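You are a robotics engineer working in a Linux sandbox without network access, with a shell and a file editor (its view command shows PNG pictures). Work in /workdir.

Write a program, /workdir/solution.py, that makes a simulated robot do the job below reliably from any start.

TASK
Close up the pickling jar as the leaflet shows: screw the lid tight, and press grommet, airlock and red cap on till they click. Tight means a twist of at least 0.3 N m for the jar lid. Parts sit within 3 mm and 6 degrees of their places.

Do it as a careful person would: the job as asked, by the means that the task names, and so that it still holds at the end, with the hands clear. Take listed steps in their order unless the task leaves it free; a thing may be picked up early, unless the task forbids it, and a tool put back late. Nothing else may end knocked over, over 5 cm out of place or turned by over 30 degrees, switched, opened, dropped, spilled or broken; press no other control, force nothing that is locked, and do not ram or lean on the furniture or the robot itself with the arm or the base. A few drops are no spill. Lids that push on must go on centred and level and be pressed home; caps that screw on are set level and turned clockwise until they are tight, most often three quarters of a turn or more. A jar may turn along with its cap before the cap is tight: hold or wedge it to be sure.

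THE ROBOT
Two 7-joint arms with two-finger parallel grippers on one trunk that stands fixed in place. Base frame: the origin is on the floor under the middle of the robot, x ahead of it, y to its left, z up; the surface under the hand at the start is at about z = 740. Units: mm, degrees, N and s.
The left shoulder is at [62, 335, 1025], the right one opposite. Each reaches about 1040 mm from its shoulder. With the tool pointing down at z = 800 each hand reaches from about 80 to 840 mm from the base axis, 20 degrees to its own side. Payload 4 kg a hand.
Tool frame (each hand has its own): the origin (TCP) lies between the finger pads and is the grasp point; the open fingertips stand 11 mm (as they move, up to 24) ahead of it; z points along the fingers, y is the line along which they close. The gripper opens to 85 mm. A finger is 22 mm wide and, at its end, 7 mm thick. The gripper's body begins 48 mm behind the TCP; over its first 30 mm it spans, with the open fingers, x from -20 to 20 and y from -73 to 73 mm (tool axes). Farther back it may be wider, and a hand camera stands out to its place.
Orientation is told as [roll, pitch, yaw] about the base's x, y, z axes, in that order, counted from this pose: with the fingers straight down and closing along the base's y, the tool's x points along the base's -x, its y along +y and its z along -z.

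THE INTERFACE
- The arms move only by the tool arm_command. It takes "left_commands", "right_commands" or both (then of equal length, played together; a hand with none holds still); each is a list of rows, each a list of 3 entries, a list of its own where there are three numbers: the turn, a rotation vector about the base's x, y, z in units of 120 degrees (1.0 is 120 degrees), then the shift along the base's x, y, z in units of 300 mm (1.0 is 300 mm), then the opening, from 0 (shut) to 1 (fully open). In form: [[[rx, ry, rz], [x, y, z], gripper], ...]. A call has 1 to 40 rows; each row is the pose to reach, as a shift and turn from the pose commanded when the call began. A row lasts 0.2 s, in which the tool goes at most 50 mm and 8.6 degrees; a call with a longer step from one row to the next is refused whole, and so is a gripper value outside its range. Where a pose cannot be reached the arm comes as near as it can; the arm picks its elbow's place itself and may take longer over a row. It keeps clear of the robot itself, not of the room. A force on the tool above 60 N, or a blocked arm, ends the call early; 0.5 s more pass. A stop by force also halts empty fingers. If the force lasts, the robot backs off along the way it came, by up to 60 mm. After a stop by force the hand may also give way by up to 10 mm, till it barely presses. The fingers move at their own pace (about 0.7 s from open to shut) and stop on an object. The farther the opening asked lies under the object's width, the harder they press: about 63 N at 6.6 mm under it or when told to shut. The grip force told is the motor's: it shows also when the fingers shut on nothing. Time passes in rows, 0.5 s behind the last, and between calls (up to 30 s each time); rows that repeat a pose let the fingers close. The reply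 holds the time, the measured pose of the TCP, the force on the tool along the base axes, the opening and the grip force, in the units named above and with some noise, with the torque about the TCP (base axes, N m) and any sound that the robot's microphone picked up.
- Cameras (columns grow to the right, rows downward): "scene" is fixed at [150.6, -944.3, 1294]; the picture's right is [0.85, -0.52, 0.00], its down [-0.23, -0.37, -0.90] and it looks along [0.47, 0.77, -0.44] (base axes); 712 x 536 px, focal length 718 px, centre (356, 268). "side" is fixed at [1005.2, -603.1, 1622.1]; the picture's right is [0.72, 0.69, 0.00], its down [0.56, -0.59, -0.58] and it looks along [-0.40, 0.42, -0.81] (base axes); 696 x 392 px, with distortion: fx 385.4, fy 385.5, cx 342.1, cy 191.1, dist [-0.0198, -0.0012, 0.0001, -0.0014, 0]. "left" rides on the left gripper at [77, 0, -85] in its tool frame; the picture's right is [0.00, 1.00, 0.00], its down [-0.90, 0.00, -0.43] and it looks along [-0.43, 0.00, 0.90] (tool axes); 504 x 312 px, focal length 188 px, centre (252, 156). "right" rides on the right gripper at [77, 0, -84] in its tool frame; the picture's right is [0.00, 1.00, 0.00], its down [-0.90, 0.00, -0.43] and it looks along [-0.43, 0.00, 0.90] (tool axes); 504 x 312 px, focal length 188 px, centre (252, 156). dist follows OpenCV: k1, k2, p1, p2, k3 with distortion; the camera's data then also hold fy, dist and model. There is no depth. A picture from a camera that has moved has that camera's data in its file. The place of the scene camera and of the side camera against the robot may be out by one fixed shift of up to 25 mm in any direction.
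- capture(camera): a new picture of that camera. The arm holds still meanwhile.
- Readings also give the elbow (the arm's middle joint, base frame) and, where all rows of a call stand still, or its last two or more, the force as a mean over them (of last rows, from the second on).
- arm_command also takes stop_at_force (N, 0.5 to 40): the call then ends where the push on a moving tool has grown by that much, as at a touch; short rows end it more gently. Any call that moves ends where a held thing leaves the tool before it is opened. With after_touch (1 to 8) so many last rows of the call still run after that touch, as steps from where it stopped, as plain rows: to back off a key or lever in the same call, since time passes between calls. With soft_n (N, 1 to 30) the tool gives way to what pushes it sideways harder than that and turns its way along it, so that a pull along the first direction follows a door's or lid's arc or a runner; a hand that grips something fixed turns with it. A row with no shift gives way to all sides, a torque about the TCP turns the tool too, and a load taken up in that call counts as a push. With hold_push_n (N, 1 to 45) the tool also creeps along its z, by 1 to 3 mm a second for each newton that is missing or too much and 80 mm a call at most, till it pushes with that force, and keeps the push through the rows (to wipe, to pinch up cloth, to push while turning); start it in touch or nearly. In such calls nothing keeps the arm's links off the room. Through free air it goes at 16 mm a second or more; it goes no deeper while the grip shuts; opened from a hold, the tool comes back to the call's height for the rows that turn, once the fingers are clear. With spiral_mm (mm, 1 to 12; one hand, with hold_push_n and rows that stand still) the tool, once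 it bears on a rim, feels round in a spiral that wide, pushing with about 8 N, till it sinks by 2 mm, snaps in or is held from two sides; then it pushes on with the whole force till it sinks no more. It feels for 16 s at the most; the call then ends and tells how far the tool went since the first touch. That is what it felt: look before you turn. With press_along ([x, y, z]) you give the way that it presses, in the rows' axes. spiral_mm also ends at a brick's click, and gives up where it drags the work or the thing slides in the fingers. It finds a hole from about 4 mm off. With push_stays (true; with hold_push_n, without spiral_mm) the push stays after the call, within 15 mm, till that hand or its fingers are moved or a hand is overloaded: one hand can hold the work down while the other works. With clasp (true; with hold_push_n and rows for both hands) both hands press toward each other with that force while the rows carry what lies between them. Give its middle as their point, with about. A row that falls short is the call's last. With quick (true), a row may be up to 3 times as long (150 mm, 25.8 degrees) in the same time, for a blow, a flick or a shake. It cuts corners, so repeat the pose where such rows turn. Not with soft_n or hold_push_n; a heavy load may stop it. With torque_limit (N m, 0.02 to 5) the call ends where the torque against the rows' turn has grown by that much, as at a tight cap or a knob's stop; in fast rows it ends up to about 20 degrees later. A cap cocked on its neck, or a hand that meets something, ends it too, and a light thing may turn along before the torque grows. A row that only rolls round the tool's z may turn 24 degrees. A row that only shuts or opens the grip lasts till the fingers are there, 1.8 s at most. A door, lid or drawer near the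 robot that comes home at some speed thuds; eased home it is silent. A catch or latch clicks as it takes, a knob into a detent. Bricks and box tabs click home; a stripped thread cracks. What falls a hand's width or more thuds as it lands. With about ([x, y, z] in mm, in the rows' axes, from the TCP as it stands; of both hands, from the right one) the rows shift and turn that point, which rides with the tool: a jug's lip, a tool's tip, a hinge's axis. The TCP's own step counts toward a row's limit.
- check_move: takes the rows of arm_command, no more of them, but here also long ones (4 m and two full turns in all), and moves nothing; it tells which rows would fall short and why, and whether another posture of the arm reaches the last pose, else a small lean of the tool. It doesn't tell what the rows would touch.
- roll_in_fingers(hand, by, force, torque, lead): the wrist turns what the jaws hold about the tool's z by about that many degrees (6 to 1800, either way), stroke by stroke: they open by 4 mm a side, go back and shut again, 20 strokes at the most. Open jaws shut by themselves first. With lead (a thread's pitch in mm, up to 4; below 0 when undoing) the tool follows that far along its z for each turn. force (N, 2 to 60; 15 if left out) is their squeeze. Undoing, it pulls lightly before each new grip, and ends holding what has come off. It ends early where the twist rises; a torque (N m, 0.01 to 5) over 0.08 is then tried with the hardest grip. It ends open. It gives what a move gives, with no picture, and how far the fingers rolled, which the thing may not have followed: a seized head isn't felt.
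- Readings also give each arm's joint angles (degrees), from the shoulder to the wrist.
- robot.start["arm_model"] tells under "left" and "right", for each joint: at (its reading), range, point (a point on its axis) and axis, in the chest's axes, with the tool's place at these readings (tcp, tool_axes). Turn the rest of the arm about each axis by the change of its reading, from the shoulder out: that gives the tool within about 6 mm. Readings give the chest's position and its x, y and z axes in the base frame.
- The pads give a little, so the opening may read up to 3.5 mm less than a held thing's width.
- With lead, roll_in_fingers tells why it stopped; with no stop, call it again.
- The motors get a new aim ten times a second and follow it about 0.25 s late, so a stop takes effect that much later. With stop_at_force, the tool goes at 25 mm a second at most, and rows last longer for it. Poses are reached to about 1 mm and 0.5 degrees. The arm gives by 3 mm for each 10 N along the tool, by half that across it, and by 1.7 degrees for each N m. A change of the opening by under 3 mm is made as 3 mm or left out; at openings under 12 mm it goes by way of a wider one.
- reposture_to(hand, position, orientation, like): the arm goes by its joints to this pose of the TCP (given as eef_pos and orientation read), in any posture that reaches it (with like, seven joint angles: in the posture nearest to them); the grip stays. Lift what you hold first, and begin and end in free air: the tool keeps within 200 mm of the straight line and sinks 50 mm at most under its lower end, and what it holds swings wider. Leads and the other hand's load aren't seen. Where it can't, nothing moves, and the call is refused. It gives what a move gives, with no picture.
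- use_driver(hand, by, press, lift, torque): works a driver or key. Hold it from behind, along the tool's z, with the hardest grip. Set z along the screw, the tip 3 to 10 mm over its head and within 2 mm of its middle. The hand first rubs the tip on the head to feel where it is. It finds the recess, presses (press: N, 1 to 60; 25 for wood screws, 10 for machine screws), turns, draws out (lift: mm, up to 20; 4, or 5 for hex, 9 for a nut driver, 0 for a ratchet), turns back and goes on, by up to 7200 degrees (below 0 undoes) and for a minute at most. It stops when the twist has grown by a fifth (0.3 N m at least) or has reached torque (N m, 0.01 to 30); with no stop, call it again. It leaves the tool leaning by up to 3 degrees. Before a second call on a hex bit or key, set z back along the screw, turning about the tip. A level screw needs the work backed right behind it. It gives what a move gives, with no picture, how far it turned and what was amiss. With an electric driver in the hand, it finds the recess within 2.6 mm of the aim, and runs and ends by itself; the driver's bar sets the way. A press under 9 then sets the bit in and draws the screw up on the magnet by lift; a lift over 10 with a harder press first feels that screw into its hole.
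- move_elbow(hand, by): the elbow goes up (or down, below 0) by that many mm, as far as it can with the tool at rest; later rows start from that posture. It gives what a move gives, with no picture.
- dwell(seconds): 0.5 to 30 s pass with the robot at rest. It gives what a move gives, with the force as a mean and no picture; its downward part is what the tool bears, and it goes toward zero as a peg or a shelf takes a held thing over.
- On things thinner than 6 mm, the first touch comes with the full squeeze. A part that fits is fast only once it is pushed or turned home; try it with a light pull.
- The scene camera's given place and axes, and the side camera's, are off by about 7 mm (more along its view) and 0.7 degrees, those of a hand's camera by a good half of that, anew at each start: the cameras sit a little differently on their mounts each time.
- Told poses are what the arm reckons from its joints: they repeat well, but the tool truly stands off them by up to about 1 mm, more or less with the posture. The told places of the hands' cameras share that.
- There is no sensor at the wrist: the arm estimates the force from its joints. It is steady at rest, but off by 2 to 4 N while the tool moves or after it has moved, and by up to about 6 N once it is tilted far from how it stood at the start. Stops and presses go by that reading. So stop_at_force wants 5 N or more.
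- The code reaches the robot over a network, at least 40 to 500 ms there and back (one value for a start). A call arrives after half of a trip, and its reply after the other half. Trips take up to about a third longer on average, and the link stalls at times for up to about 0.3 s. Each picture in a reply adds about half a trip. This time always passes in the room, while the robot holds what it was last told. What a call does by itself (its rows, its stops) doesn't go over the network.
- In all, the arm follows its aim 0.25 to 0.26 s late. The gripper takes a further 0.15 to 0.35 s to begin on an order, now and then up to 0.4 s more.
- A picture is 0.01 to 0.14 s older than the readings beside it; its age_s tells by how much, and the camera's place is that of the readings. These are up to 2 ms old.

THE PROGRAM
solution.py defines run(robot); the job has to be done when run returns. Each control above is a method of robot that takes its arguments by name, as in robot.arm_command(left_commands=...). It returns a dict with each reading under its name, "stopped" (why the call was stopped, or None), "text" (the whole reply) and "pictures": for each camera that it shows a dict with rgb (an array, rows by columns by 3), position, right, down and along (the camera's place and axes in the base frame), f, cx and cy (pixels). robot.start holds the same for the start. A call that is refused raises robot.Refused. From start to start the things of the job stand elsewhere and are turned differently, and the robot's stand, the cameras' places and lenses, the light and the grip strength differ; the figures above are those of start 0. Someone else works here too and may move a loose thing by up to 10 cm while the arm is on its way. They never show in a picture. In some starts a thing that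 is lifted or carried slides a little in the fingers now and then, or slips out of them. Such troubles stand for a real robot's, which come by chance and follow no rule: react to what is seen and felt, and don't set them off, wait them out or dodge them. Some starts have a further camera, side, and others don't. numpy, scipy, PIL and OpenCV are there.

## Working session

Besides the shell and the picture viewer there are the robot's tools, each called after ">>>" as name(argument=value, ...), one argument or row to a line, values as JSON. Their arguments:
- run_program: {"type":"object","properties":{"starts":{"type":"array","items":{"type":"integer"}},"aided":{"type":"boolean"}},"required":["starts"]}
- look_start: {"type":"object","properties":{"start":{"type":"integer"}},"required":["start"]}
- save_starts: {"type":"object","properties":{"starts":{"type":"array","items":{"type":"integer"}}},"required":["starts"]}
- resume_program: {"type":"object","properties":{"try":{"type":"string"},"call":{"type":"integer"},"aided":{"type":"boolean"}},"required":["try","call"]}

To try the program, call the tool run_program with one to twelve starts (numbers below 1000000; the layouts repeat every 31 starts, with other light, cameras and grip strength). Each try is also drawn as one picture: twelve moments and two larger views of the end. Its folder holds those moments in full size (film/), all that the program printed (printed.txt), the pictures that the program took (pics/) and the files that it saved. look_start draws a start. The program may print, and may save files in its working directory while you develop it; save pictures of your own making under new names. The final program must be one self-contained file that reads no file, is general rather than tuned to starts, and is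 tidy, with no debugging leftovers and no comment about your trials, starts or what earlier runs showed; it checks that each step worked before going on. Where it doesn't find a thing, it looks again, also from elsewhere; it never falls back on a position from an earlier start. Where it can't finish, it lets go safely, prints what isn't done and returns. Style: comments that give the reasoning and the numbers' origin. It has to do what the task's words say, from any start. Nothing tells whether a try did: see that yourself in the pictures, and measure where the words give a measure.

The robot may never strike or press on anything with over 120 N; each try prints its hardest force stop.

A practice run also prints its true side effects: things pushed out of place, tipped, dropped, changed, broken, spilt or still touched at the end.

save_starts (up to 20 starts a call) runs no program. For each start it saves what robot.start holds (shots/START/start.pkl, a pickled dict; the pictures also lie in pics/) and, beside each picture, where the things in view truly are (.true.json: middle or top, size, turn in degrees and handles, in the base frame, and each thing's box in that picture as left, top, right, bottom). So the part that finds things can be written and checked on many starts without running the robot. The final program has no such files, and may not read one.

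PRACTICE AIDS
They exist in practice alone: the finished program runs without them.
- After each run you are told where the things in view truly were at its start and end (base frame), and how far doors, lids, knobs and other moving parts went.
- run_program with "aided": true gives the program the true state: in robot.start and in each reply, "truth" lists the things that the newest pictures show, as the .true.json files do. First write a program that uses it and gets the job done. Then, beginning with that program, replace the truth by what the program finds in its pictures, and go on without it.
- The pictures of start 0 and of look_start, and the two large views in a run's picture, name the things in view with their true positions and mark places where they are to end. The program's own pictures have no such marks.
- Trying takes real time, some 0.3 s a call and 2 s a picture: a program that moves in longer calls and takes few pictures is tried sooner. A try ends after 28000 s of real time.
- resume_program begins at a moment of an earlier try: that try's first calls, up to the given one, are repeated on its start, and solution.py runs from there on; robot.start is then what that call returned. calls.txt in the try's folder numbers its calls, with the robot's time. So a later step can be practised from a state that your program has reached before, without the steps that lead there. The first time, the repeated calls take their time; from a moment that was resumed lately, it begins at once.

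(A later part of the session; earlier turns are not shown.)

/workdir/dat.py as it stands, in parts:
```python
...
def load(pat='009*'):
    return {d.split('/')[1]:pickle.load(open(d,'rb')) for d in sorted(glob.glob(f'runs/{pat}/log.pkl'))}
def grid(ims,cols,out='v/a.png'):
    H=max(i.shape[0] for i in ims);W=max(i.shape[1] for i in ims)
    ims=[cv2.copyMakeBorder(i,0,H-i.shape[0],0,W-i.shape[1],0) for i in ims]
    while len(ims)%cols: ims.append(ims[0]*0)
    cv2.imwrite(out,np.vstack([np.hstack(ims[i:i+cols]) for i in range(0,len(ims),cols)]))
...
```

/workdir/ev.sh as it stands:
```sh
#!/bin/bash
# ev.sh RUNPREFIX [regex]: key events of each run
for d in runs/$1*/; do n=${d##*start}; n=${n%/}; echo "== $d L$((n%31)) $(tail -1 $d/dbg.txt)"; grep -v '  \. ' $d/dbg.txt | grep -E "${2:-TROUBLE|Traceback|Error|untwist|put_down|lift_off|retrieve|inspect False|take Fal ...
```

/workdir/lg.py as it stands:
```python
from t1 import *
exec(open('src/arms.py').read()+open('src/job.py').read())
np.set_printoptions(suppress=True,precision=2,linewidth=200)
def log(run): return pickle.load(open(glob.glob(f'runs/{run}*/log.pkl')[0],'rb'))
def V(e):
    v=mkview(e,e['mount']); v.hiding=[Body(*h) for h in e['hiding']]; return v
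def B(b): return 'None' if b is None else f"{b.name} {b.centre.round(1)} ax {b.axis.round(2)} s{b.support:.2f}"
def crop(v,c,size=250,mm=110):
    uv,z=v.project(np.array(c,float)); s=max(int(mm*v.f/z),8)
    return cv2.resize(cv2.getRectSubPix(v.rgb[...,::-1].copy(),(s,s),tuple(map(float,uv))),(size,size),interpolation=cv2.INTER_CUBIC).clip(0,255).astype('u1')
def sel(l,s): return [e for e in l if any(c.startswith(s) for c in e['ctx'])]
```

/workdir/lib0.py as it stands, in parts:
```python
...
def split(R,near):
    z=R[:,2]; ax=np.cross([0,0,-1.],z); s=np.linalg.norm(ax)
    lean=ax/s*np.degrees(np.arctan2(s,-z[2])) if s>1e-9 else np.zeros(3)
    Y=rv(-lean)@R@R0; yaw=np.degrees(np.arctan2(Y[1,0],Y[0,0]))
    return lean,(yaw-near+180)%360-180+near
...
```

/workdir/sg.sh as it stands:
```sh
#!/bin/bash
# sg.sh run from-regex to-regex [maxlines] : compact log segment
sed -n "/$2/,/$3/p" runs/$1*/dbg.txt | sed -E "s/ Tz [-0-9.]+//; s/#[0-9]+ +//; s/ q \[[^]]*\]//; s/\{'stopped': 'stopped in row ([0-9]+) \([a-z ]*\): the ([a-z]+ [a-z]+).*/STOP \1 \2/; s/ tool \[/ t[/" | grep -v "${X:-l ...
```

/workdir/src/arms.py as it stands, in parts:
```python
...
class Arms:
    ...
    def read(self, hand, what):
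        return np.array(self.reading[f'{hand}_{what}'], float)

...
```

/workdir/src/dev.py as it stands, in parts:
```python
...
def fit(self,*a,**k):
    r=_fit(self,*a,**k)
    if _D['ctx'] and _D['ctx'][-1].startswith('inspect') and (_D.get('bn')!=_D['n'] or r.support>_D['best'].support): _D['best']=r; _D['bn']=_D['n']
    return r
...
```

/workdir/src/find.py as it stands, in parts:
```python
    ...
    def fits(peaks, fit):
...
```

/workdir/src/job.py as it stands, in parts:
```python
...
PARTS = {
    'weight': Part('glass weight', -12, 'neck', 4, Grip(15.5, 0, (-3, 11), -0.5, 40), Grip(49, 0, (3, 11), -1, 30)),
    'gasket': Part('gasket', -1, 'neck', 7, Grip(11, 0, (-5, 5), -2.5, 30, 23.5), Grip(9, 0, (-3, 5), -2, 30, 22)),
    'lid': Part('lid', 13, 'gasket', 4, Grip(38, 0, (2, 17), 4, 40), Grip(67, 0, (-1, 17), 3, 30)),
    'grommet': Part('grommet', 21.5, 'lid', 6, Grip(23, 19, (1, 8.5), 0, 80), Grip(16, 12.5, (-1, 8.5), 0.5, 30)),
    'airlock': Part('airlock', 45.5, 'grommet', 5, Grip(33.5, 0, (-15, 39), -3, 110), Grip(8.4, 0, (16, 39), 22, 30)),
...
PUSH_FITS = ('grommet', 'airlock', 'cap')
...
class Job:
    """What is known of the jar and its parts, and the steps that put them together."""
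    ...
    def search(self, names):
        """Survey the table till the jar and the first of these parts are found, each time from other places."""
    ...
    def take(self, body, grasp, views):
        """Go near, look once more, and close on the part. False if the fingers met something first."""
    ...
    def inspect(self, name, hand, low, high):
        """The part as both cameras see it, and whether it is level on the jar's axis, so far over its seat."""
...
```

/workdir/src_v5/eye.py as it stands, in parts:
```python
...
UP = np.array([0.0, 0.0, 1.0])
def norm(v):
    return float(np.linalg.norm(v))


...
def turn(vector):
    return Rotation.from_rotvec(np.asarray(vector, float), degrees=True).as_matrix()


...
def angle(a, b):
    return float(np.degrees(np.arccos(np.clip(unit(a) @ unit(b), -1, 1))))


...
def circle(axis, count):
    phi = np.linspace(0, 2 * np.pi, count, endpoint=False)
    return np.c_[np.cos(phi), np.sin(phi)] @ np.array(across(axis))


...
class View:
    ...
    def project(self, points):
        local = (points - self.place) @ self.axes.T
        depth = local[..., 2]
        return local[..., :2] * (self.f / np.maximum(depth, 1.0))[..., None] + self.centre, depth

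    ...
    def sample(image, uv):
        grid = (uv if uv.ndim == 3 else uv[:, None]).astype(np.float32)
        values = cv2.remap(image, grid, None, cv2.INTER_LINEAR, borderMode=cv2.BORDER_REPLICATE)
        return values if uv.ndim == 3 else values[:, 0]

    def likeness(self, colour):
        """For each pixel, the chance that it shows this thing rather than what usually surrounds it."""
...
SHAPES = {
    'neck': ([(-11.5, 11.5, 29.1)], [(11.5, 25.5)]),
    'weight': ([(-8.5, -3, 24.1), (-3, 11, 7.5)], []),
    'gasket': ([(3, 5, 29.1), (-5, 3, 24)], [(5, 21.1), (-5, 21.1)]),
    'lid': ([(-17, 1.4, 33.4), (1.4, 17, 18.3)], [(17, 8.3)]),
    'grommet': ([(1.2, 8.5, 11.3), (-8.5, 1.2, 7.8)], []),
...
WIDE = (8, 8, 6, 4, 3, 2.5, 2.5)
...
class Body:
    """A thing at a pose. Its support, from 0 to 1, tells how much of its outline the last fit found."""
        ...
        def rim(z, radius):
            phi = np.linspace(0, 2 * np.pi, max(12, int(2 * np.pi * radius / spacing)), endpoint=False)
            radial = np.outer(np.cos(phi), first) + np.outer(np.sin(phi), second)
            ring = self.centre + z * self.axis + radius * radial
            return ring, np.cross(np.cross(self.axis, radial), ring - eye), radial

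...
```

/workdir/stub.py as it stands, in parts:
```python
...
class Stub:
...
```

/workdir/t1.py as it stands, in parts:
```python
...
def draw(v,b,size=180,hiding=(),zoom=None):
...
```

```bash
cd /workdir; cat tq.py; grep -E "take True|tight" runs/019_start370416/dbg.txt | head -12 | cut -c1-120; sed -n '/-- turn_lid/,/TROUBLE/p' runs/019_start370416/dbg.txt | awk '/  \. /{for(i=1;i<=NF;i++) if($i=="Tz") printf "%s:%s/%s ", $5,$(i+1),$(i+4)} !/  \. /{print "\n" $0}' | head -14 | cut -c1-900
```

```text
import re,sys,glob,numpy as np,cv2
runs=sorted(sum((glob.glob(f'runs/{p}*') for p in sys.argv[1:]),[])); ims=[]
for d in runs:
    on=0; T=[]; 
    for l in open(d+'/dbg.txt'):
        if '-- turn_lid' in l: on=1
        if '===== grommet' in l or (on and 'tight True' in l): break
        m=re.search(r'\. ([lr]) (\d+) \[.*?\] \[(.*?)\] F .*? Tz (\S+) w (\S+) (\S+)',l)
        if on and m: T.append((int(m[2]),float(m[3].split(',')[2]),float(m[4]),float(m[5]),float(m[6]),'stopped' in l))
    if not T: continue
    T=np.array(T); held=T[:,4]>10; cum=0; X=[]
    for i in range(len(T)):
        if i and held[i] and held[i-1]: cum+=(T[i-1,1]-T[i,1]+90)%360-90
        X.append(cum)
    X=np.array(X); s=(T[:,0]==3); x0=X[s].min()-10; W=max(X.max()+5-x0,60)
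    im=np.full((170,400,3),255,'u1'); P=lambda x,t:(int((x-x0)/W*400),int(140-t*120))
    for t in (0,.3,.6,.9): cv2.line(im,P(x0,t),P(x0+W,t),(220,220,220))
    for x in np.arange(np.ceil(x0/20)*20,x0+W,20): cv2.putText(im,f'{x:.0f}',(P(x,0)[0]-10,165),0,.3,(0,0,0))
    i0=np.median(T[~held,2]); cv2.line(im,P(x0,i0),P(x0+W,i0),(0,180,0))
    for i in np.where(held)[0]:
        if held[i-1]: cv2.line(im,P(X[i-1],T[i-1,2]),P(X[i],T[i,2]),(170,170,170))
        cv2.circle(im,P(X[i],T[i,2]),2+int(T[i,5]),(0,0,255) if T[i,5] else (200,0,0) if s[i] else (0,150,255),-1)
    cv2.putText(im,f'{d[5:]} grip {T[held,4].mean():.0f} w {T[held,3].mean():.1f}',(4,12),0,.42,(0,0,0)); ims.append(im)
ims+=[ims[0]*0+255]*(-len(ims)%3)
cv2.imwrite('v/a.png',np.vstack([np.hstack(ims[i:i+3]) for i in range(0,len(ims),3)]))
80s #28 take True w 15.6 f 30.3 [-2.1,0.0,24.9]
127s #51 take True w 11.2 f 30.8 [-1.7,-23.6,23.9]
175s #76 take True w 36.0 f 31.0 [-2.7,0.0,28.3]
291s #137 tight False idle -0.03
341s #169 tight False idle -0.04
389s #200 tight False idle -0.06
437s #231 tight False idle -0.08
484s #262 tight False idle -0.09
532s #293 tight False idle -0.08
539s #296 TROUBLE in turn_lid it does not get tight 
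601s #330 tight False idle -0.02
648s #361 tight False idle -0.01

197s #90 -- turn_lid
22:-0.11/0.1 
203s #93 inspect True lid [698.9,-200.2,867.3] tilt 1.1 sup 0.62 off [0.6,0.8,0.3]
8:0.05/0.0 1:0.06/30.5 15:-0.07/30.9 12:-0.07/30.6 1:-0.18/0.0 8:-0.15/0.0 7:-0.14/0.0 1:-0.12/0.1 1:-0.12/30.7 15:-0.07/30.6 12:0.04/30.7 1:-0.06/0.1 8:0.03/0.1 7:-0.05/0.1 1:-0.01/0.1 1:-0.01/30.7 15:0.0/30.8 12:-0.18/30.1 3:-0.16/29.2 3:-0.18/28.9 3:-0.17/29.1 3:0.03/29.1 3:0.07/29.3 3:0.04/29.1 3:0.1/29.1 3:0.2/29.1 3:0.47/28.8 3:0.38/30.0 3:0.53/30.2 3:0.44/30.0 3:0.46/29.9 3:0.44/30.3 3:0.48/30.5 3:0.25/30.1 3:0.52/30.7 3:0.38/30.9 3:0.48/31.2 3:0.4/31.0 3:0.42/31.0 3:0.45/30.5 3:0.24/31.2 3:0.28/30.9 3:0.29/30.9 3:-0.11/30.8 
291s #137 tight False idle -0.03
1:-0.21/0.0 9:-0.13/0.0 6:-0.07/0.1 1:-0.08/0.0 1:-0.1/30.3 15:-0.2/31.1 3:-0.1/31.1 3:-0.07/31.0 3:-0.13/30.9 3:-0.05/31.2 3:-0.1/30.4 3:0.07/31.0 3:0.05/31.2 3:0.07/30.6 3:0.11/31.4 3:0.12/30.8 3:0.18/30.9 3:0.13/30.5 3:0.22/31.2 3:0.12/30.8 3:0.21/30.6 3:0.11/30.9 3:0.19/31.3 3:0.09/30.6 3:0.01/30.8 3:0.15/30.0 3:0.07/31.1 3:0.04/31.0 3:-0.02/31.0 3:0.0/30.8 3:0.03/30.0 3:0.03/31.3 
341s #169 tight False idle -0.04
1:-0.11/0.1 15:-0.14/0.1 1:-0.12/0.1 1:-0.07/30.8 15:-0.16/30.9 3:-0.13/30.8 3:-0.13/30.9 3:-0.12/30.5 3:-0.09/31.0 3:-0.06/30.7 3:-0.06/30.8 3:0.01/30.4 3:0.23/30.7 3:0.23/30.6 3:0.27/30.8 3:0.29/29.6 3:0.15/30.3 3:0.29/29.8 3:0.22/29.8 3:0.12/29.5 3:0.15/29.1 3:0.13/29.7 3:0.08/28.7 3:-0.01/29.0 3:0.0/28.6 3:0.07/28.4 3:-0.04/27.8 3:-0.06/27.4 3:0.02/27.9 3:0.01/27.1 3:0.02/27.4 
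389s #200 tight False idle -0.06
1:-0.08/0.1 15:-0.16/0.0 1:-0.18/0.0 1:-0.15/30.7 15:-0.35/30.7 3:-0.1/31.2 3:-0.08/30.5 3:-0.04/30.3 3:-0.06/30.8 3:-0.08/30.9 3:0.03/30.3 3:0.08/30.5 3:0.15/31.0 3:0.13/30.9 3:0.07/30.7 3:0.15/31.0 3:0.14/30.6 3:0.2/30.6 3:0.15/29.9 3:0.2/30.2 3:0.13/30.3 3:0.17/29.9 3:0.15/29.8 3:0.11/29.4 3:0.13/29.4 3:0.08/29.2 3:0.13/28.6 3:0.05/27.7 3:-0.03/28.1 3:-0.06/27.6 3:-0.05/28.1 
437s #231 tight False idle -0.08
1:-0.18/0.1 15:-0.25/0.0 1:-0.17/0.0 1:-0.15/30.1 15:-0.26/30.7 3:-0.09/30.4 3:-0.06/30.5 3:-0.03/31.0 3:-0.03/30.9 3:0.01/30.5 3:0.0/30.9 3:0.15/30.3 3:0.18/30.6 3:0.13/30.3 3:0.07/30.1 3:0.17/30.1 3:0.18/30.5 3:0.17/30.2 3:0.17/29.6 3:0.11/30.3 3:0.16/29.7 3:0.13/29.6 3:0.03/29.5 3:0.19/29.2 3:0.08/28.6 3:0.22/28.8 3:0.16/28.6 3:0.16/28.0 3:0.1/27.6 3:0.06/27.8 3:-0.01/27.3 
484s #262 tight False idle -0.09
```

```bash
cd /workdir; W=150 ./sg.sh 019_start668545 '===== grommet' 'take True w 1[0-9]\.' 70 | cut -c1-150 | sed -E 's/ F \[[^]]*\]//'
```

```text
348s ===== grommet
355s . l 22 [450.0,384.8,980.7] [-0.1,25.0,-179.9] w 85.2 0.1 
360s . r 21 [450.4,-384.5,979.6] [0.0,25.1,179.6] w 52.8 0.1 
364s . r 0 [450.3,-385.0,980.4] [0.3,0.0,179.8] w 52.8 0.1 
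364s -- untwist right
368s . r 11 [596.6,-446.2,941.9] [-0.1,24.9,158.7] w 85.2 0.0 
368s TROUBLE in locate it is not where it was seen 
368s -- retrieve
372s . r 13 [698.8,-152.5,950.2] [-0.1,0.3,-163.9] w 50.4 0.0 
377s . l 22 [644.3,-59.1,850.5] [-1.9,84.8,118.2] w 85.2 0.0 
377s inspect False lid [699.2,-151.5,859.2] tilt 0.0 sup 0.78 off [0.0,0.0,-16.5]
377s -- survey
384s . l 22 [450.0,385.5,980.3] [0.0,25.3,-180.0] w 85.2 0.1 
388s . r 14 [450.0,-385.2,979.9] [0.1,25.0,-179.9] w 50.4 0.1 
390s . r 10 [559.9,-239.8,985.0] [0.2,24.9,-179.9] w 50.4 0.1 
394s . r 11 [560.1,-460.3,984.5] [-0.2,24.8,179.9] w 50.4 0.0 
397s . r 9 [449.5,-385.2,980.4] [-0.1,25.0,179.8] w 50.4 0.0 
401s . l 16 [560.0,-20.4,984.9] [0.2,25.1,-179.8] w 85.2 0.1 
405s . l 11 [560.3,200.7,984.8] [0.0,24.6,179.9] w 85.2 0.0 
408s . l 11 [449.9,385.2,980.1] [0.2,25.1,179.9] w 85.2 0.1 
408s found neck [699.2,-151.5,840.2] tilt 0.0 sup 0.00
408s found grommet [545.3,-317.4,752.0] tilt 168.4 sup 0.41
418s . r 10 [488.9,-449.6,835.3] [0.0,10.0,-177.6] w 85.2 0.1 
422s . r 12 [479.3,-185.6,826.9] [0.1,10.1,-177.6] w 85.2 0.1 
426s . r 12 [488.6,-453.0,829.2] [0.0,10.2,-178.1] w 85.2 0.0 
426s located right 2 grommet [546.1,-317.6,749.5] tilt 75.0 sup 0.40 
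426s grasp right cost 48.1 slant 70 lean 15 twist 171 open 37 w 23
432s . r 10 [450.1,-385.3,979.9] [-0.1,24.9,179.8] w 85.2 0.0 
438s . l 23 [386.5,-289.2,820.4] [0.0,25.1,125.0] w 85.2 0.1 
441s . l 10 [537.7,-183.6,821.5] [0.0,25.1,125.0] w 85.2 0.0 
441s located left 2 cup [535.6,-339.0,750.4] tilt 88.2 sup 0.60 open 0.08
441s grasp left cost 13.3 slant 80 lean 18 twist -131 open 35 w 21
448s . l 23 [508.2,-316.4,818.3] [-15.5,-9.7,-5.6] w 35.3 0.1 
450s . l 2 [509.2,-318.5,810.0] [-14.9,-9.7,-5.6] w 35.3 0.0 
452s . l 9 [514.5,-331.1,771.7] [-15.2,-9.9,-5.5] w 35.3 0.1 
454s . l 1 [514.6,-331.1,772.2] [-15.3,-9.9,-5.5] w 20.4 17.9 
454s take True w 20.4 f 17.9 [-17.8,0.0,25.6]
454s -- put_down left
458s . l 27 [534.1,-225.5,851.8] [-10.7,3.5,36.2] w 18.0 0.0 STOP 11 held thing
458s HEARD thud
463s . l 22 [589.6,49.6,809.0] [0.1,-10.4,151.4] w 18.0 0.0 
466s . l 10 [589.0,49.9,773.9] [-0.3,-10.1,151.9] w 18.0 0.0 STOP 10 force on
467s . l 2 [590.1,49.3,773.9] [0.1,-10.3,151.4] w 18.0 0.1 
469s . l 1 [590.1,49.3,773.9] [0.1,-10.3,151.3] w 31.9 0.1 
471s . l 5 [595.5,46.3,824.3] [0.1,-10.3,151.3] w 31.9 0.1 
475s . l 13 [545.1,-162.0,820.2] [0.1,25.2,126.7] w 84.7 0.1 
478s . l 10 [396.5,-271.3,819.5] [0.1,25.2,126.7] w 84.7 0.0 
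478s located left 2 grommet [547.7,-316.9,749.6] tilt 70.6 sup 0.53 
478s grasp left cost 9.6 slant 60 lean 17 twist -123 open 37 w 23
485s . l 22 [523.1,-300.1,818.7] [-14.5,-9.9,4.7] w 37.7 0.0 
487s . l 2 [524.4,-303.3,809.1] [-14.0,-9.2,4.7] w 37.7 0.1 
490s . l 9 [532.3,-312.6,770.4] [-13.9,-9.1,5.1] w 37.7 0.1 
491s . l 1 [532.6,-313.0,771.5] [-14.0,-9.2,5.2] w 19.7 2.3 
491s take True w 19.7 f 2.3 [-11.3,0.0,24.0]
```

```bash
cd /workdir; sed -n '/#108 /,/#170 /p' runs/019_start370416/dbg.txt | sed -E "s/ q \[[^]]*\]//; s/'stopped': 'stopped in//; s/; the commanded.*//; s/#[0-9]+ +\. r//" | awk 'NR<6||NR%3==0' | cut -c1-170; ls -la --time-style=full-iso runs/019*/dbg.txt | awk '{print $7,$9}' | sort; python tq.py 019
```

```text
245s  1 [699.0,-199.5,886.9] [-0.1,0.1,-33.2] F [0.6,0.4,-0.1] Tz -0.01 w 52.0 0.1 
247s  1 [698.5,-200.0,886.7] [0.2,0.2,-33.1] F [0.5,0.9,0.3] Tz -0.01 w 37.6 30.7 
251s  15 [699.6,-200.4,885.3] [0.3,0.1,177.0] F [2.8,0.2,0.5] Tz 0.0 w 37.6 30.8 
253s  12 [699.0,-199.7,885.1] [-0.2,-0.1,124.1] F [1.4,-1.2,0.4] Tz -0.18 w 37.2 30.1 { row 7 (right hand): the torque grew by the amount asked
255s  3 [698.6,-199.7,885.2] [-0.2,0.0,123.7] F [3.5,-1.3,1.3] Tz -0.16 w 37.2 29.2 
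256s  3 [698.2,-198.8,885.2] [-0.1,-0.1,123.1] F [1.5,-1.5,0.3] Tz -0.18 w 37.2 28.9 
260s  3 [697.8,-198.6,885.1] [-0.2,-0.1,121.4] F [-1.1,-1.8,-0.6] Tz 0.07 w 37.2 29.3 
265s  3 [698.5,-198.4,884.8] [-0.2,0.1,119.4] F [1.1,-0.5,0.5] Tz 0.2 w 37.2 29.1 
269s  3 [698.6,-198.3,884.8] [-0.2,-0.1,117.7] F [4.0,-0.3,0.8] Tz 0.53 w 37.2 30.2 
274s  3 [698.5,-197.9,884.7] [-0.2,0.0,115.4] F [3.2,2.7,1.3] Tz 0.44 w 37.6 30.3 
278s  3 [698.6,-198.1,884.6] [-0.2,-0.4,113.3] F [2.3,2.3,0.3] Tz 0.52 w 37.6 30.7 
282s  3 [698.7,-198.1,884.5] [-0.2,-0.1,111.0] F [3.0,2.0,0.0] Tz 0.4 w 38.0 31.0 
287s  3 [698.7,-198.0,884.5] [-0.1,-0.2,108.7] F [3.7,1.6,-0.5] Tz 0.24 w 38.0 31.2 
291s  3 [698.8,-198.1,884.5] [-0.2,-0.2,107.4] F [2.3,1.1,-0.9] Tz -0.11 w 38.0 30.8 
296s  9 [697.6,-198.3,884.5] [0.2,0.4,-111.3] F [-0.1,1.6,0.6] Tz -0.13 w 52.0 0.0 
302s  1 [699.0,-199.6,885.7] [-0.1,-0.1,-33.2] F [1.1,1.4,-0.4] Tz -0.1 w 38.0 30.3 
306s  3 [698.5,-199.7,885.6] [-0.2,0.1,-35.9] F [-2.8,1.1,0.4] Tz -0.07 w 38.0 31.0 
310s  3 [699.5,-199.6,885.6] [-0.1,0.0,-38.2] F [2.1,0.6,0.9] Tz -0.1 w 38.0 30.4 
315s  3 [698.9,-199.3,885.6] [-0.1,0.0,-40.0] F [0.0,0.9,0.7] Tz 0.07 w 38.0 30.6 
319s  3 [698.7,-199.2,885.6] [-0.2,0.0,-41.8] F [0.1,1.4,0.5] Tz 0.18 w 37.6 30.9 
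324s  3 [698.7,-199.1,885.5] [-0.1,-0.3,-44.0] F [1.6,0.4,0.5] Tz 0.12 w 37.6 30.8 
328s  3 [698.8,-199.2,885.6] [-0.2,-0.2,-46.0] F [-0.4,2.1,-0.3] Tz 0.19 w 37.6 31.3 
332s  3 [698.6,-198.9,885.5] [-0.1,-0.2,-48.1] F [2.0,3.8,0.5] Tz 0.15 w 37.2 30.0 
337s  3 [698.8,-199.2,885.6] [0.0,0.0,-50.6] F [0.8,3.5,-0.3] Tz -0.02 w 36.8 31.0 
341s  3 [698.8,-199.1,885.6] [0.0,0.0,-51.9] F [2.3,2.8,-1.0] Tz 0.03 w 36.8 31.3 
00:11:10.721965974 runs/019_start370416/dbg.txt
20:50:28.064927601 runs/019_start707547/dbg.txt
20:51:22.274380594 runs/019_start638965/dbg.txt
20:51:29.231351900 runs/019_start35651/dbg.txt
20:52:32.326047569 runs/019_start759713/dbg.txt
20:53:02.062664628 runs/019_start860999/dbg.txt
20:53:11.577393314 runs/019_start265695/dbg.txt
20:57:53.534495465 runs/019_start813965/dbg.txt
20:58:14.306128302 runs/019_start544608/dbg.txt
21:08:08.866125529 runs/019_start859818/dbg.txt
21:11:11.388897495 runs/019_start757783/dbg.txt
21:20:44.217842174 runs/019_start668545/dbg.txt
```

```bash
cd /workdir; cat > sl.py <<'EOF'
import glob,re
for f in sorted(glob.glob('runs/01[3-9]*/dbg.txt')+glob.glob('runs/02*/dbg.txt')):
    L=open(f).read().split('\n'); part=None; take=None; drop=False; n=0; out=[]
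    for i,l in enumerate(L):
        m=re.search(r'located \w+ \d (\w+)',l)
        if m: part=m[1]
        m=re.search(r'^(\d+)s #(\d+) take True w (\S+) f (\S+)',l)
        if m: take=m; drop=False; n+=1
        if 'DROP' in l: drop=True
        m=re.search(r'^(\d+)s #(\d+) +\. ([lr]) (\d+) (\[.*?\]).* w (\S+) (\S+) q.*row (\d+).*left the tool',l)
        if m and take and not drop: out.append(f'{part}#{n} f{take[4]} w{take[3]}->{m[6]} +{int(m[1])-int(take[1])}s call+{int(m[2])-int(take[2])} row{m[8]}/{m[4]}')
    if out: print(f[5:-8],'; '.join(out))
EOF
python sl.py; grep -B8 -E "slipped|wrong way" runs/019_start859818/dbg.txt runs/019_start757783/dbg.txt -h | grep -v line_up| sed -E "s/ Tz [-0-9.]+//; s/ F \[[^]]*\]//; s/ q \[[^]]*\]//; s/'stopped': 'stopped in//; s/; the commanded.*//" | cut -c1-150
```

```text
014_start166 grommet#3 f56.1 w36.5->19.2 +130s call+63 row1/1
014_start173 gasket#2 f3.2 w39.2->46.1 +17s call+9 row6/6
014_start176 grommet#9 f3.6 w13.7->13.7 +26s call+9 row10/10
014_start178 lid#3 f57.0 w36.5->25.1 +1s call+1 row5/14; grommet#5 f2.9 w12.7->12.7 +28s call+8 row11/11
015_start1024 gasket#1 f3.5 w38.1->38.1 +23s call+9 row1/1; gasket#6 f42.4 w49.9->35.5 +3s call+1 row10/24; gasket#7 f43.1 w50.9->38.1 +2s call+1 row5/24; gasket#7 f43.1 w50.9->37.1 +43s call+23 row1/1; gasket#9 f3.7 w37.8->47.7 +1s call+1 row1/1
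015_start1028 gasket#5 f2.2 w39.1->38.4 +18s call+11 row2/2
015_start173 gasket#2 f3.4 w39.7->44.5 +16s call+10 row5/5
015_start178 grommet#4 f2.5 w13.2->13.2 +1s call+1 row5/30
015_start181 gasket#6 f1.7 w39.0->38.1 +23s call+9 row1/1
015_start185 airlock#6 f38.8 w32.9->18.3 +55s call+28 row3/3
016_start173 weight#1 f28.4 w16.0->0.0 +3s call+1 row9/10
017_start190 airlock#5 f33.1 w32.9->0.0 +4s call+1 row13/26
017_start194 airlock#5 f50.9 w32.3->20.4 +52s call+31 row3/3
018_start2031 cup#9 f20.2 w20.8->18.2 +2s call+1 row7/12
018_start2037 airlock#7 f42.8 w32.6->20.7 +48s call+27 row4/4
019_start668545 cup#4 f17.9 w20.4->18.0 +4s call+1 row11/27
019_start757783 cup#6 f18.2 w20.7->17.2 +3s call+1 row10/16
019_start859818 gasket#2 f50.8 w9.5->0.0 +3s call+1 row11/13
114s #50   . l 8 [676.7,113.9,778.0] [0.2,20.2,165.0] w 25.5 0.1 
115s #51   . l 1 [676.8,114.0,777.9] [0.2,20.2,165.0] w 9.5 50.8 
115s #51 take True w 9.5 f 50.8 [-4.0,-23.2,24.1]
118s #52   . l 13 [646.4,-92.9,909.2] [0.1,19.8,145.8] w 0.0 41.0 { row 11 (left hand): the held thing left the tool
118s #52 HEARD thud
119s #53   . l 3 [647.3,-92.7,909.5] [0.2,20.0,145.9] w 0.0 40.8 
124s #54   . r 22 [647.2,-193.7,851.1] [0.7,85.2,-119.2] w 85.3 0.1 
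124s #56 TROUBLE in refit it slipped out of the fingers 
--
414s #188 refit 2 grommet [661.5,-121.2,916.2] tilt 1.9 sup 0.40 tool [0.6,-0.0,23.2] 11.8
417s #189   . r 7 [695.0,-102.6,920.2] [-0.1,11.9,-151.9] w 22.1 17.2 
417s #191 refit 2 grommet [698.0,-101.0,897.7] tilt 19.7 sup 0.55 tool [-1.3,-0.0,22.7] 31.6
420s #192   . r 8 [689.7,-104.7,917.6] [-0.2,31.4,-152.1] w 22.1 17.5 
420s #194 refit 2 grommet [698.6,-99.9,900.7] tilt 176.8 sup 0.63 tool [-0.2,-0.0,19.7] 151.8
420s #194 TROUBLE in set_in it is the wrong way up 
--
571s #312   . r 2 [736.8,-459.0,818.3] [0.0,40.0,165.2] w 35.5 0.1 
573s #313   . r 8 [761.6,-465.0,787.9] [0.0,40.0,165.2] w 35.5 0.1 
574s #314   . r 1 [761.8,-465.2,788.0] [0.0,40.0,165.2] w 20.7 18.2 
574s #314 take True w 20.7 f 18.2 [-12.9,0.0,30.6]
577s #315   . r 16 [684.6,-226.9,945.9] [-0.1,37.9,-165.4] w 17.2 0.0 { row 10 (right hand): the held thing left the tool
579s #316   . r 7 [651.4,-125.5,1012.2] [0.2,40.2,-151.9] w 17.2 0.0 
584s #317   . l 22 [646.3,-6.8,902.7] [0.5,85.1,120.7] w 85.0 0.1 
584s #319 TROUBLE in refit it slipped out of the fingers 
```

```bash
cd /workdir; ./ev.sh 019_start859818 '.' 150 | sed -n '/===== grommet/,/===== airlock/p' | grep -v line_up; ./ev.sh 019_start860999 '.' 150 | sed -n '/===== weight/,/===== gasket/p'; cat > z4.py <<'EOF'
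from lg import *
l=log('019_start859818'); ims=[]
es=[e for e in l if 'assemble grommet' in e['ctx']]
for e in es[:8]:
    v=V(e); c=[551,-227,748] if ('locate' in ' '.join(e['ctx']) or 'take' in ' '.join(e['ctx'])) else e['right'][0]+22*e['right'][1][:,2]
    ims.append(crop(v,c,200,70))
l=log('019_start860999')
es=[e for e in l if 'assemble weight' in e['ctx'] and 'inspect' in ' '.join(e['ctx'])]
for e in es[:4]: ims.append(crop(V(e),[700,-100,845],200,100))
grid(ims,6)
EOF
python z4.py
```

```text
382s #173 ===== grommet
396s #178 located right 2 grommet [550.1,-226.7,747.4] tilt 3.9 sup 0.47 
396s #179 grasp right cost 3.8 slant 10 lean 10 twist 3 open 37 w 23
406s #184 take True w 19.7 f 2.2 [-1.9,-0.0,25.7]
414s #188 refit 2 grommet [661.5,-121.2,916.2] tilt 1.9 sup 0.40 tool [0.6,-0.0,23.2] 11.8
417s #191 refit 2 grommet [698.0,-101.0,897.7] tilt 19.7 sup 0.55 tool [-1.3,-0.0,22.7] 31.6
420s #194 refit 2 grommet [698.6,-99.9,900.7] tilt 176.8 sup 0.63 tool [-0.2,-0.0,19.7] 151.8
420s #194 TROUBLE in set_in it is the wrong way up 
420s #194 -- put_down right
445s #202 -- untwist right
452s #206 located left 2 grommet [537.0,87.2,756.7] tilt 2.1 sup 0.74 
452s #207 grasp left cost 5.2 slant 20 lean 20 twist -2 open 37 w 23
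461s #212 take True w 17.7 f 4.3 [-5.2,-0.0,26.9]
470s #216 refit 2 grommet [661.1,-73.7,912.1] tilt 0.8 sup 0.48 tool [-5.6,0.0,26.6] 20.8
473s #219 refit 2 grommet [701.2,-101.4,896.8] tilt 0.5 sup 0.56 tool [-5.4,0.0,26.3] 21.0
480s #223 set_in grommet gap -0.1 F [-1.2,-0.2,3.0]
483s #227 inspect True lid [700.7,-101.6,860.7] tilt 0.0 sup 0.69 off [0.0,-0.0,-16.5]
483s #227 -- press_on
514s #238 HEARD snap F [-4.3,-0.5,19.9]
516s #239 pressed 1 of 1
518s #241 ===== airlock
51s #18 ===== weight
64s #22 located right 2 weight [759.3,29.8,758.8] tilt 3.0 sup 0.74 
64s #23 grasp right cost 4.4 slant 30 lean 30 twist -13 open 29.5 w 15.5
72s #28 take True w 15.8 f 39.7 [-6.6,0.0,25.9]
81s #32 line_up neck rim [699.1,-100.7,853.8] true None side [-0.8,-0.2,0.2] sup 0.61 0.30
81s #32 refit 2 weight [659.1,-121.2,888.3] tilt 0.5 sup 0.54 tool [-6.5,-0.0,26.5] 30.5
90s #37 set_in weight gap 1.0 F [-1.9,0.6,6.8]
93s #41 line_up neck rim [699.0,-101.4,853.8] true None side [-0.6,-0.0,0.2] sup 0.57 0.32
93s #41 inspect False neck [699.0,-101.4,842.3] tilt 0.0 sup 0.57 off [0.0,0.0,0.5]
93s #41 -- lift_off
97s #43 grasp right cost 42.1 slant 20 lean 1 twist 108 open 29.5 w 15.5
103s #46 TROUBLE in take it moved while the hand was on its way 
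103s #46 -- retrieve
108s #49 line_up neck rim [699.1,-101.1,853.9] true None side [-0.5,0.1,0.2] sup 0.35 0.31
108s #49 inspect True neck [699.1,-101.1,842.4] tilt 0.0 sup 0.35 off [-0.0,0.0,0.5]
108s #49 ===== gasket
```

View /workdir/v/a.png

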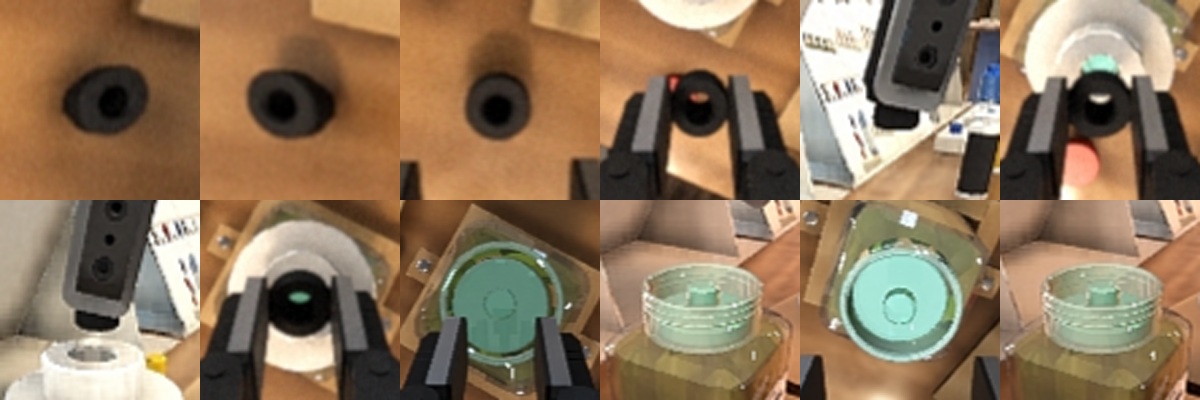

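```bash
cd /workdir; cat > z5.py <<'EOF'
from lg import *
l=log('019_start859818'); ims=[]
es=[e for e in l if 'assemble grommet' in e['ctx'] and 'set_in grommet right' in e['ctx']]
print(len(es),[e['w'] for e in es])
for k in (0,2):
    vs=[V(e) for e in es[k:k+2]]
    old=[b for b in vs[0].hiding if b.name=='grommet'][0]
    x,y,z=es[k]['right'][1].T
    ch=[(0, 0), (0, 15), (0, -15), (0, 180), (7 * x, 0), (-7 * x, 0), (7 * z, 0), (-7 * z, 0)]
    fs=[Body(old.name, old.centre + s, turn(t * y) @ old.axis, old.squash).fit(vs,WIDE,loose=(4,6)) for s,t in ch]
    print('old',B(old)); [print('  ',B(f),round(norm(f.centre-old.centre),1)) for f in fs]
    best=max(fs,key=lambda b:b.support)
    for b in (old,fs[0],best): ims+=[draw(v,b,200) for v in vs]
grid(ims,6)
EOF
python z5.py; grep -A8 "#184 take" runs/019_start859818/dbg.txt | cut -c1-150
```

```text
6 [{'left': 85.0, 'right': 19.7}, {'left': 85.0, 'right': 19.7}, {'left': 85.0, 'right': 22.1}, {'left': 85.0, 'right': 22.1}, {'left': 85.0, 'right': 22.1}, {'left': 85.0, 'right': 22.1}]
old grommet [ 659.7 -122.1  913.3] ax [0.   0.01 1.  ] s0.00
   grommet [ 661.6 -120.4  916.6] ax [ 0.02 -0.03  1.  ] s0.56 4.2
   grommet [ 661.3 -120.5  916.4] ax [-0.05 -0.09  0.99] s0.43 3.8
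   grommet [ 660.4 -121.6  917. ] ax [0.32 0.16 0.93] s0.47 3.8
   grommet [ 658.7 -122.5  917.9] ax [-0.11 -0.06 -0.99] s0.62 4.7
   grommet [ 661.7 -120.4  916.7] ax [ 0.02 -0.03  1.  ] s0.55 4.2
   grommet [ 661.5 -120.4  916.6] ax [ 0.02 -0.03  1.  ] s0.56 4.1
   grommet [ 661.6 -120.4  916.5] ax [ 0.03 -0.04  1.  ] s0.55 4.1
   grommet [ 661.5 -120.4  916.8] ax [ 0.   -0.01  1.  ] s0.54 4.3
old grommet [ 699.7 -100.   897.7] ax [-0. -0.  1.] s0.00
   grommet [699.4 -99.6 898.4] ax [-0.01 -0.02  1.  ] s0.53 0.9
   grommet [699.5 -99.8 898.4] ax [-0.13 -0.09  0.99] s0.41 0.8
   grommet [ 698.4 -100.5  898.5] ax [0.26 0.15 0.96] s0.53 1.6
   grommet [ 697.  -101.   900.1] ax [-0.06 -0.08 -0.99] s0.59 3.8
   grommet [699.6 -99.5 898.5] ax [-0.02 -0.02  1.  ] s0.52 1.0
   grommet [699.4 -99.6 898.3] ax [ 0.01 -0.03  1.  ] s0.53 0.8
   grommet [699.5 -99.5 898.3] ax [-0.01 -0.03  1.  ] s0.55 0.9
   grommet [699.5 -99.5 898.5] ax [-0.02 -0.01  1.  ] s0.51 1.0
406s #184 take True w 19.7 f 2.2 [-1.9,-0.0,25.7]
408s #185   . r 11 [657.4,-123.3,938.8] [0.3,9.9,-152.3] F [-2.2,-1.4,-0.3] Tz 0.06 w 19.7 2.5 q [-6,54,-60,64,48,74,-19] 
414s #186   . l 22 [646.5,-8.0,852.6] [3.3,85.1,123.5] F [-0.3,-0.4,5.3] Tz 0.18 w 85.3 0.2 q [-33,110,-83,102,9,-12,102] 
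414s #188 line_up lid rim [699.1,-99.9,857.5] true None side [-1.2,-0.6,-0.2] sup 0.70 0.54
414s #188 refit 2 grommet [661.5,-121.2,916.2] tilt 1.9 sup 0.40 tool [0.6,-0.0,23.2] 11.8
417s #189   . r 7 [695.0,-102.6,920.2] [-0.1,11.9,-151.9] F [0.3,0.3,-0.3] Tz -0.04 w 22.1 17.2 q [-2,58,-58,57,50,73,-16] 
417s #191 line_up lid rim [699.0,-99.9,857.2] true None side [-1.4,-0.6,-0.5] sup 0.66 0.54
417s #191 refit 2 grommet [698.0,-101.0,897.7] tilt 19.7 sup 0.55 tool [-1.3,-0.0,22.7] 31.6
420s #192   . r 8 [689.7,-104.7,917.6] [-0.2,31.4,-152.1] F [1.2,0.4,1.0] Tz 0.11 w 22.1 17.5 q [-14,51,-58,87,64,41,-36] 
```

View /workdir/v/a.png

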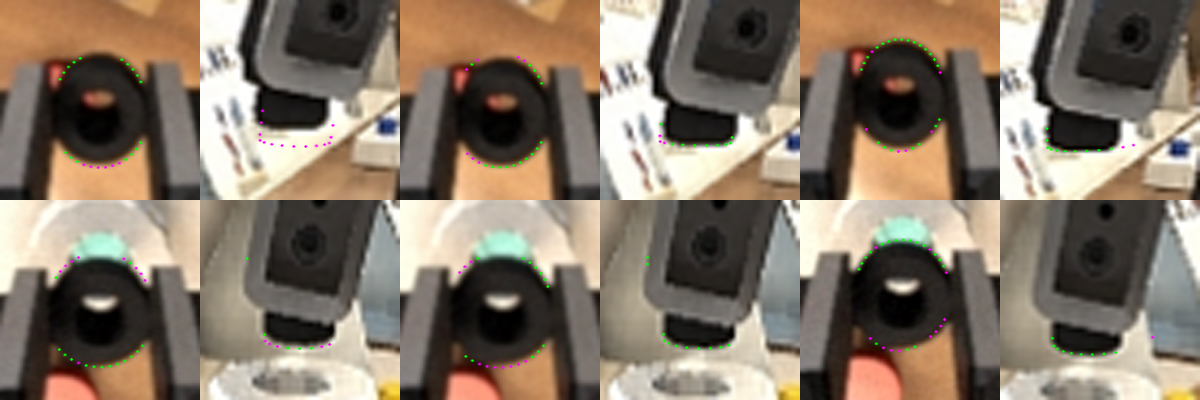

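```bash
cd /workdir; cat > insp.py <<'EOF'
from stub import *
import sys
def cases(name,pats):
    for d in sorted(sum((glob.glob(f'runs/{p}*') for p in pats),[])):
        if not os.path.exists(d+'/log.pkl'): continue
        l=pickle.load(open(d+'/log.pkl','rb'))
        es=[e for e in l if any(c.startswith('inspect '+name) for c in e['ctx'])]
        for a,b in zip(es[::2],es[1::2]): yield d[5:],a,b
def job(a,b,name):
    s=Stub(); j=Job(s); vs=iter([V(a),V(b)]); j.look=lambda h:next(vs)
    j.stack={h[0]:Body(*h) for h in a['hiding'] if h[0]!=name}; j.rim=j.stack['neck'].centre+11.5*UP
    if 'lid' in j.stack and name!='lid': j.rim[2]=j.stack['lid'].centre[2]-5
    return j
import os
if __name__=='__main__':
    name=sys.argv[1]
    for d,a,b in cases(name,sys.argv[2:]):
        j=job(a,b,name); fits=[]
        f0=Body.fit
        def ff(self,*x,**k):
            r=f0(self,*x,**k)
            if r.name==name: fits.append(r)
            return r
        Body.fit=ff
        body,ok=j.inspect(name,a['cam'],0,PARTS[name].slack*(name in (*PUSH_FITS,'lid'))); Body.fit=f0
        seat=j.rim+PARTS[name].seat*UP
        t={x['name']:x for x in (a['truth'] or [])}.get(NM[name],{})
        best=max(fits,key=lambda f:f.support-0.005*norm(f.centre-seat)); near=fits[0]
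        v=V(a); uv,_=v.project(seat+SHAPES[name][0][0][1]*UP+0.5*SHAPES[name][0][0][2]*circle(UP,16))
        print(d,a['ctx'][1][:8] if len(a['ctx'])>2 else '',ok,'true',t.get('centre'),'best',(best.centre-seat).round(1),f't{angle(best.axis,UP):.0f} s{best.support:.2f} | near',(near.centre-seat).round(1),f't{angle(near.axis,UP):.0f} s{near.support:.2f} like {v.sample(v.likeness(name),uv).mean():.2f}')
EOF
python insp.py weight 017 018 019 | sed 's/_start/_/; s/  */ /g'
```

```text
017_190 True true [700.0, -100.0, 843.0] best [1.1 2.6 9.6] t16 s0.19 | near [0.1 6.6 5.5] t27 s0.12 like 0.94
017_192 True true [699.0, -100.0, 843.0] best [-0.2 1.9 3.1] t9 s0.30 | near [-0.3 1.8 2.8] t8 s0.29 like 0.96
017_193 True true [700.0, -100.0, 843.0] best [ 0.4 1. -2.1] t9 s0.14 | near [ 0.4 1. -2.1] t9 s0.14 like 0.95
017_194 True true [700.0, -99.0, 843.0] best [-0.2 0.8 0.4] t2 s0.28 | near [-0.2 0.8 0.4] t2 s0.28 like 0.97
017_196 True true [699.0, -100.0, 843.0] best [-0.8 0.4 0. ] t2 s0.42 | near [-0.8 0.4 0. ] t2 s0.42 like 0.98
017_198 True true [700.0, -150.0, 843.0] best [0.1 1.7 3.4] t9 s0.26 | near [0.3 1.7 2.9] t8 s0.26 like 0.97
017_199 True true [700.0, -102.0, 843.0] best [0.7 2.7 8.1] t23 s0.24 | near [0.6 2.6 8. ] t23 s0.24 like 0.92
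017_200 True true [700.0, -200.0, 843.0] best [0.2 2.4 3.9] t11 s0.28 | near [0.1 2. 2.9] t8 s0.26 like 0.99
017_201 True true [700.0, -101.0, 843.0] best [ 2.4 3.7 10.2] t17 s0.20 | near [ 2.4 3.7 10.2] t17 s0.20 like 0.97
018_2031 retrieve False true [621.0, 103.0, 759.0] best [-2.9 6.3 13.1] t13 s0.23 | near [1.4 5.1 6.5] t25 s0.14 like 0.17
018_2031 True true [700.0, -100.0, 843.0] best [ 2.7 2.9 -2.4] t7 s0.20 | near [ 2.7 2.9 -2.4] t7 s0.20 like 0.89
018_2032 True true [698.0, -150.0, 843.0] best [0.1 1. 5. ] t2 s0.26 | near [0.1 1. 5. ] t2 s0.26 like 0.92
018_2034 True true [700.0, -100.0, 843.0] best [-0.3 0.1 0. ] t2 s0.36 | near [-0.2 0.2 -0.1] t2 s0.35 like 0.99
018_2037 retrieve True true [700.0, -100.0, 843.0] best [0.3 2.2 0.4] t5 s0.21 | near [0.3 2.2 0.4] t5 s0.21 like 0.97
018_2039 True true [699.0, -99.0, 843.0] best [-0.8 0.4 1. ] t4 s0.34 | near [-0.8 0.4 1. ] t4 s0.34 like 0.98
018_2040 True true [700.0, -100.0, 843.0] best [0.2 1.2 0. ] t8 s0.27 | near [0.2 1.2 0. ] t8 s0.27 like 0.94
018_2042 True true [699.0, -101.0, 843.0] best [-1.1 -0.6 0.5] t1 s0.41 | near [-0.8 -1.3 -3.4] t8 s0.35 like 0.99
018_2043 retrieve False true [-4400.0, -13605.0, -59993.0] best [-4.4 5.8 15.4] t10 s0.22 | near [ 3. -3.3 8.2] t16 s0.16 like 0.07
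018_2043 retrieve False true [-4400.0, -13605.0, -59993.0] best [-3.5 6.8 13.4] t15 s0.22 | near [ 1.9 -4.1 9.1] t14 s0.17 like 0.08
018_2043 retrieve False true [-4400.0, -13605.0, -59993.0] best [-3.8 5.9 15. ] t11 s0.22 | near [ 2.5 -4. 9. ] t13 s0.18 like 0.08
018_2043 retrieve False true [-4400.0, -13605.0, -59993.0] best [-3.9 6.5 14.3] t13 s0.21 | near [ 3.1 -3.4 8.7] t15 s0.14 like 0.08
018_2043 retrieve False true [-4400.0, -13605.0, -59993.0] best [-1.1 3. -1.7] t6 s0.15 | near [-1.1 3. -1.7] t6 s0.15 like 0.06
018_2044 True true [701.0, -149.0, 843.0] best [0.8 1.7 2.4] t8 s0.30 | near [0.8 1.7 2.4] t8 s0.30 like 0.98
019_265695 True true None best [ 1.5 5.7 11.3] t14 s0.27 | near [-0.4 3.5 1.2] t13 s0.22 like 0.97
019_35651 True true None best [-1. 0.1 2.2] t7 s0.25 | near [-1. 0.1 2.2] t7 s0.25 like 0.98
019_370416 True true None best [1. 2. 1.3] t8 s0.21 | near [1. 2. 1.3] t8 s0.21 like 0.90
019_544608 True true None best [0.1 0.8 0.8] t2 s0.23 | near [0.1 0.8 0.8] t2 s0.23 like 0.98
019_638965 True true None best [-0.6 0.5 0.2] t3 s0.39 | near [-0.6 0.5 0.2] t3 s0.39 like 0.98
019_668545 True true None best [2. 3.3 9.8] t20 s0.21 | near [ 3.9 1.7 -0.4] t7 s0.15 like 0.98
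019_707547 True true None best [-0.9 0.9 0.6] t2 s0.29 | near [-0.9 0.9 0.6] t2 s0.29 like 0.98
019_757783 True true None best [-1.4 -0.5 0.2] t2 s0.38 | near [-1.4 -0.5 0.2] t2 s0.38 like 0.99
019_759713 True true None best [-0.9 0.3 0.2] t2 s0.35 | near [-0.9 0.3 0.2] t2 s0.35 like 0.99
019_813965 True true None best [4.2 4.2 8.4] t24 s0.24 | near [ 1.8 2.4 -3.9] t5 s0.18 like 0.94
019_859818 True true None best [-0.6 0.7 1.9] t7 s0.28 | near [-0.6 0.7 1.9] t7 s0.28 like 0.99
019_860999 False true None best [-2.5 2. 10.3] t17 s0.38 | near [-2.5 2.4 5.4] t21 s0.35 like 0.99
019_860999 retrieve True true None best [-5.2 11.6 9.4] t30 s0.28 | near [-2.1 5.6 4.9] t27 s0.18 like 0.95
```

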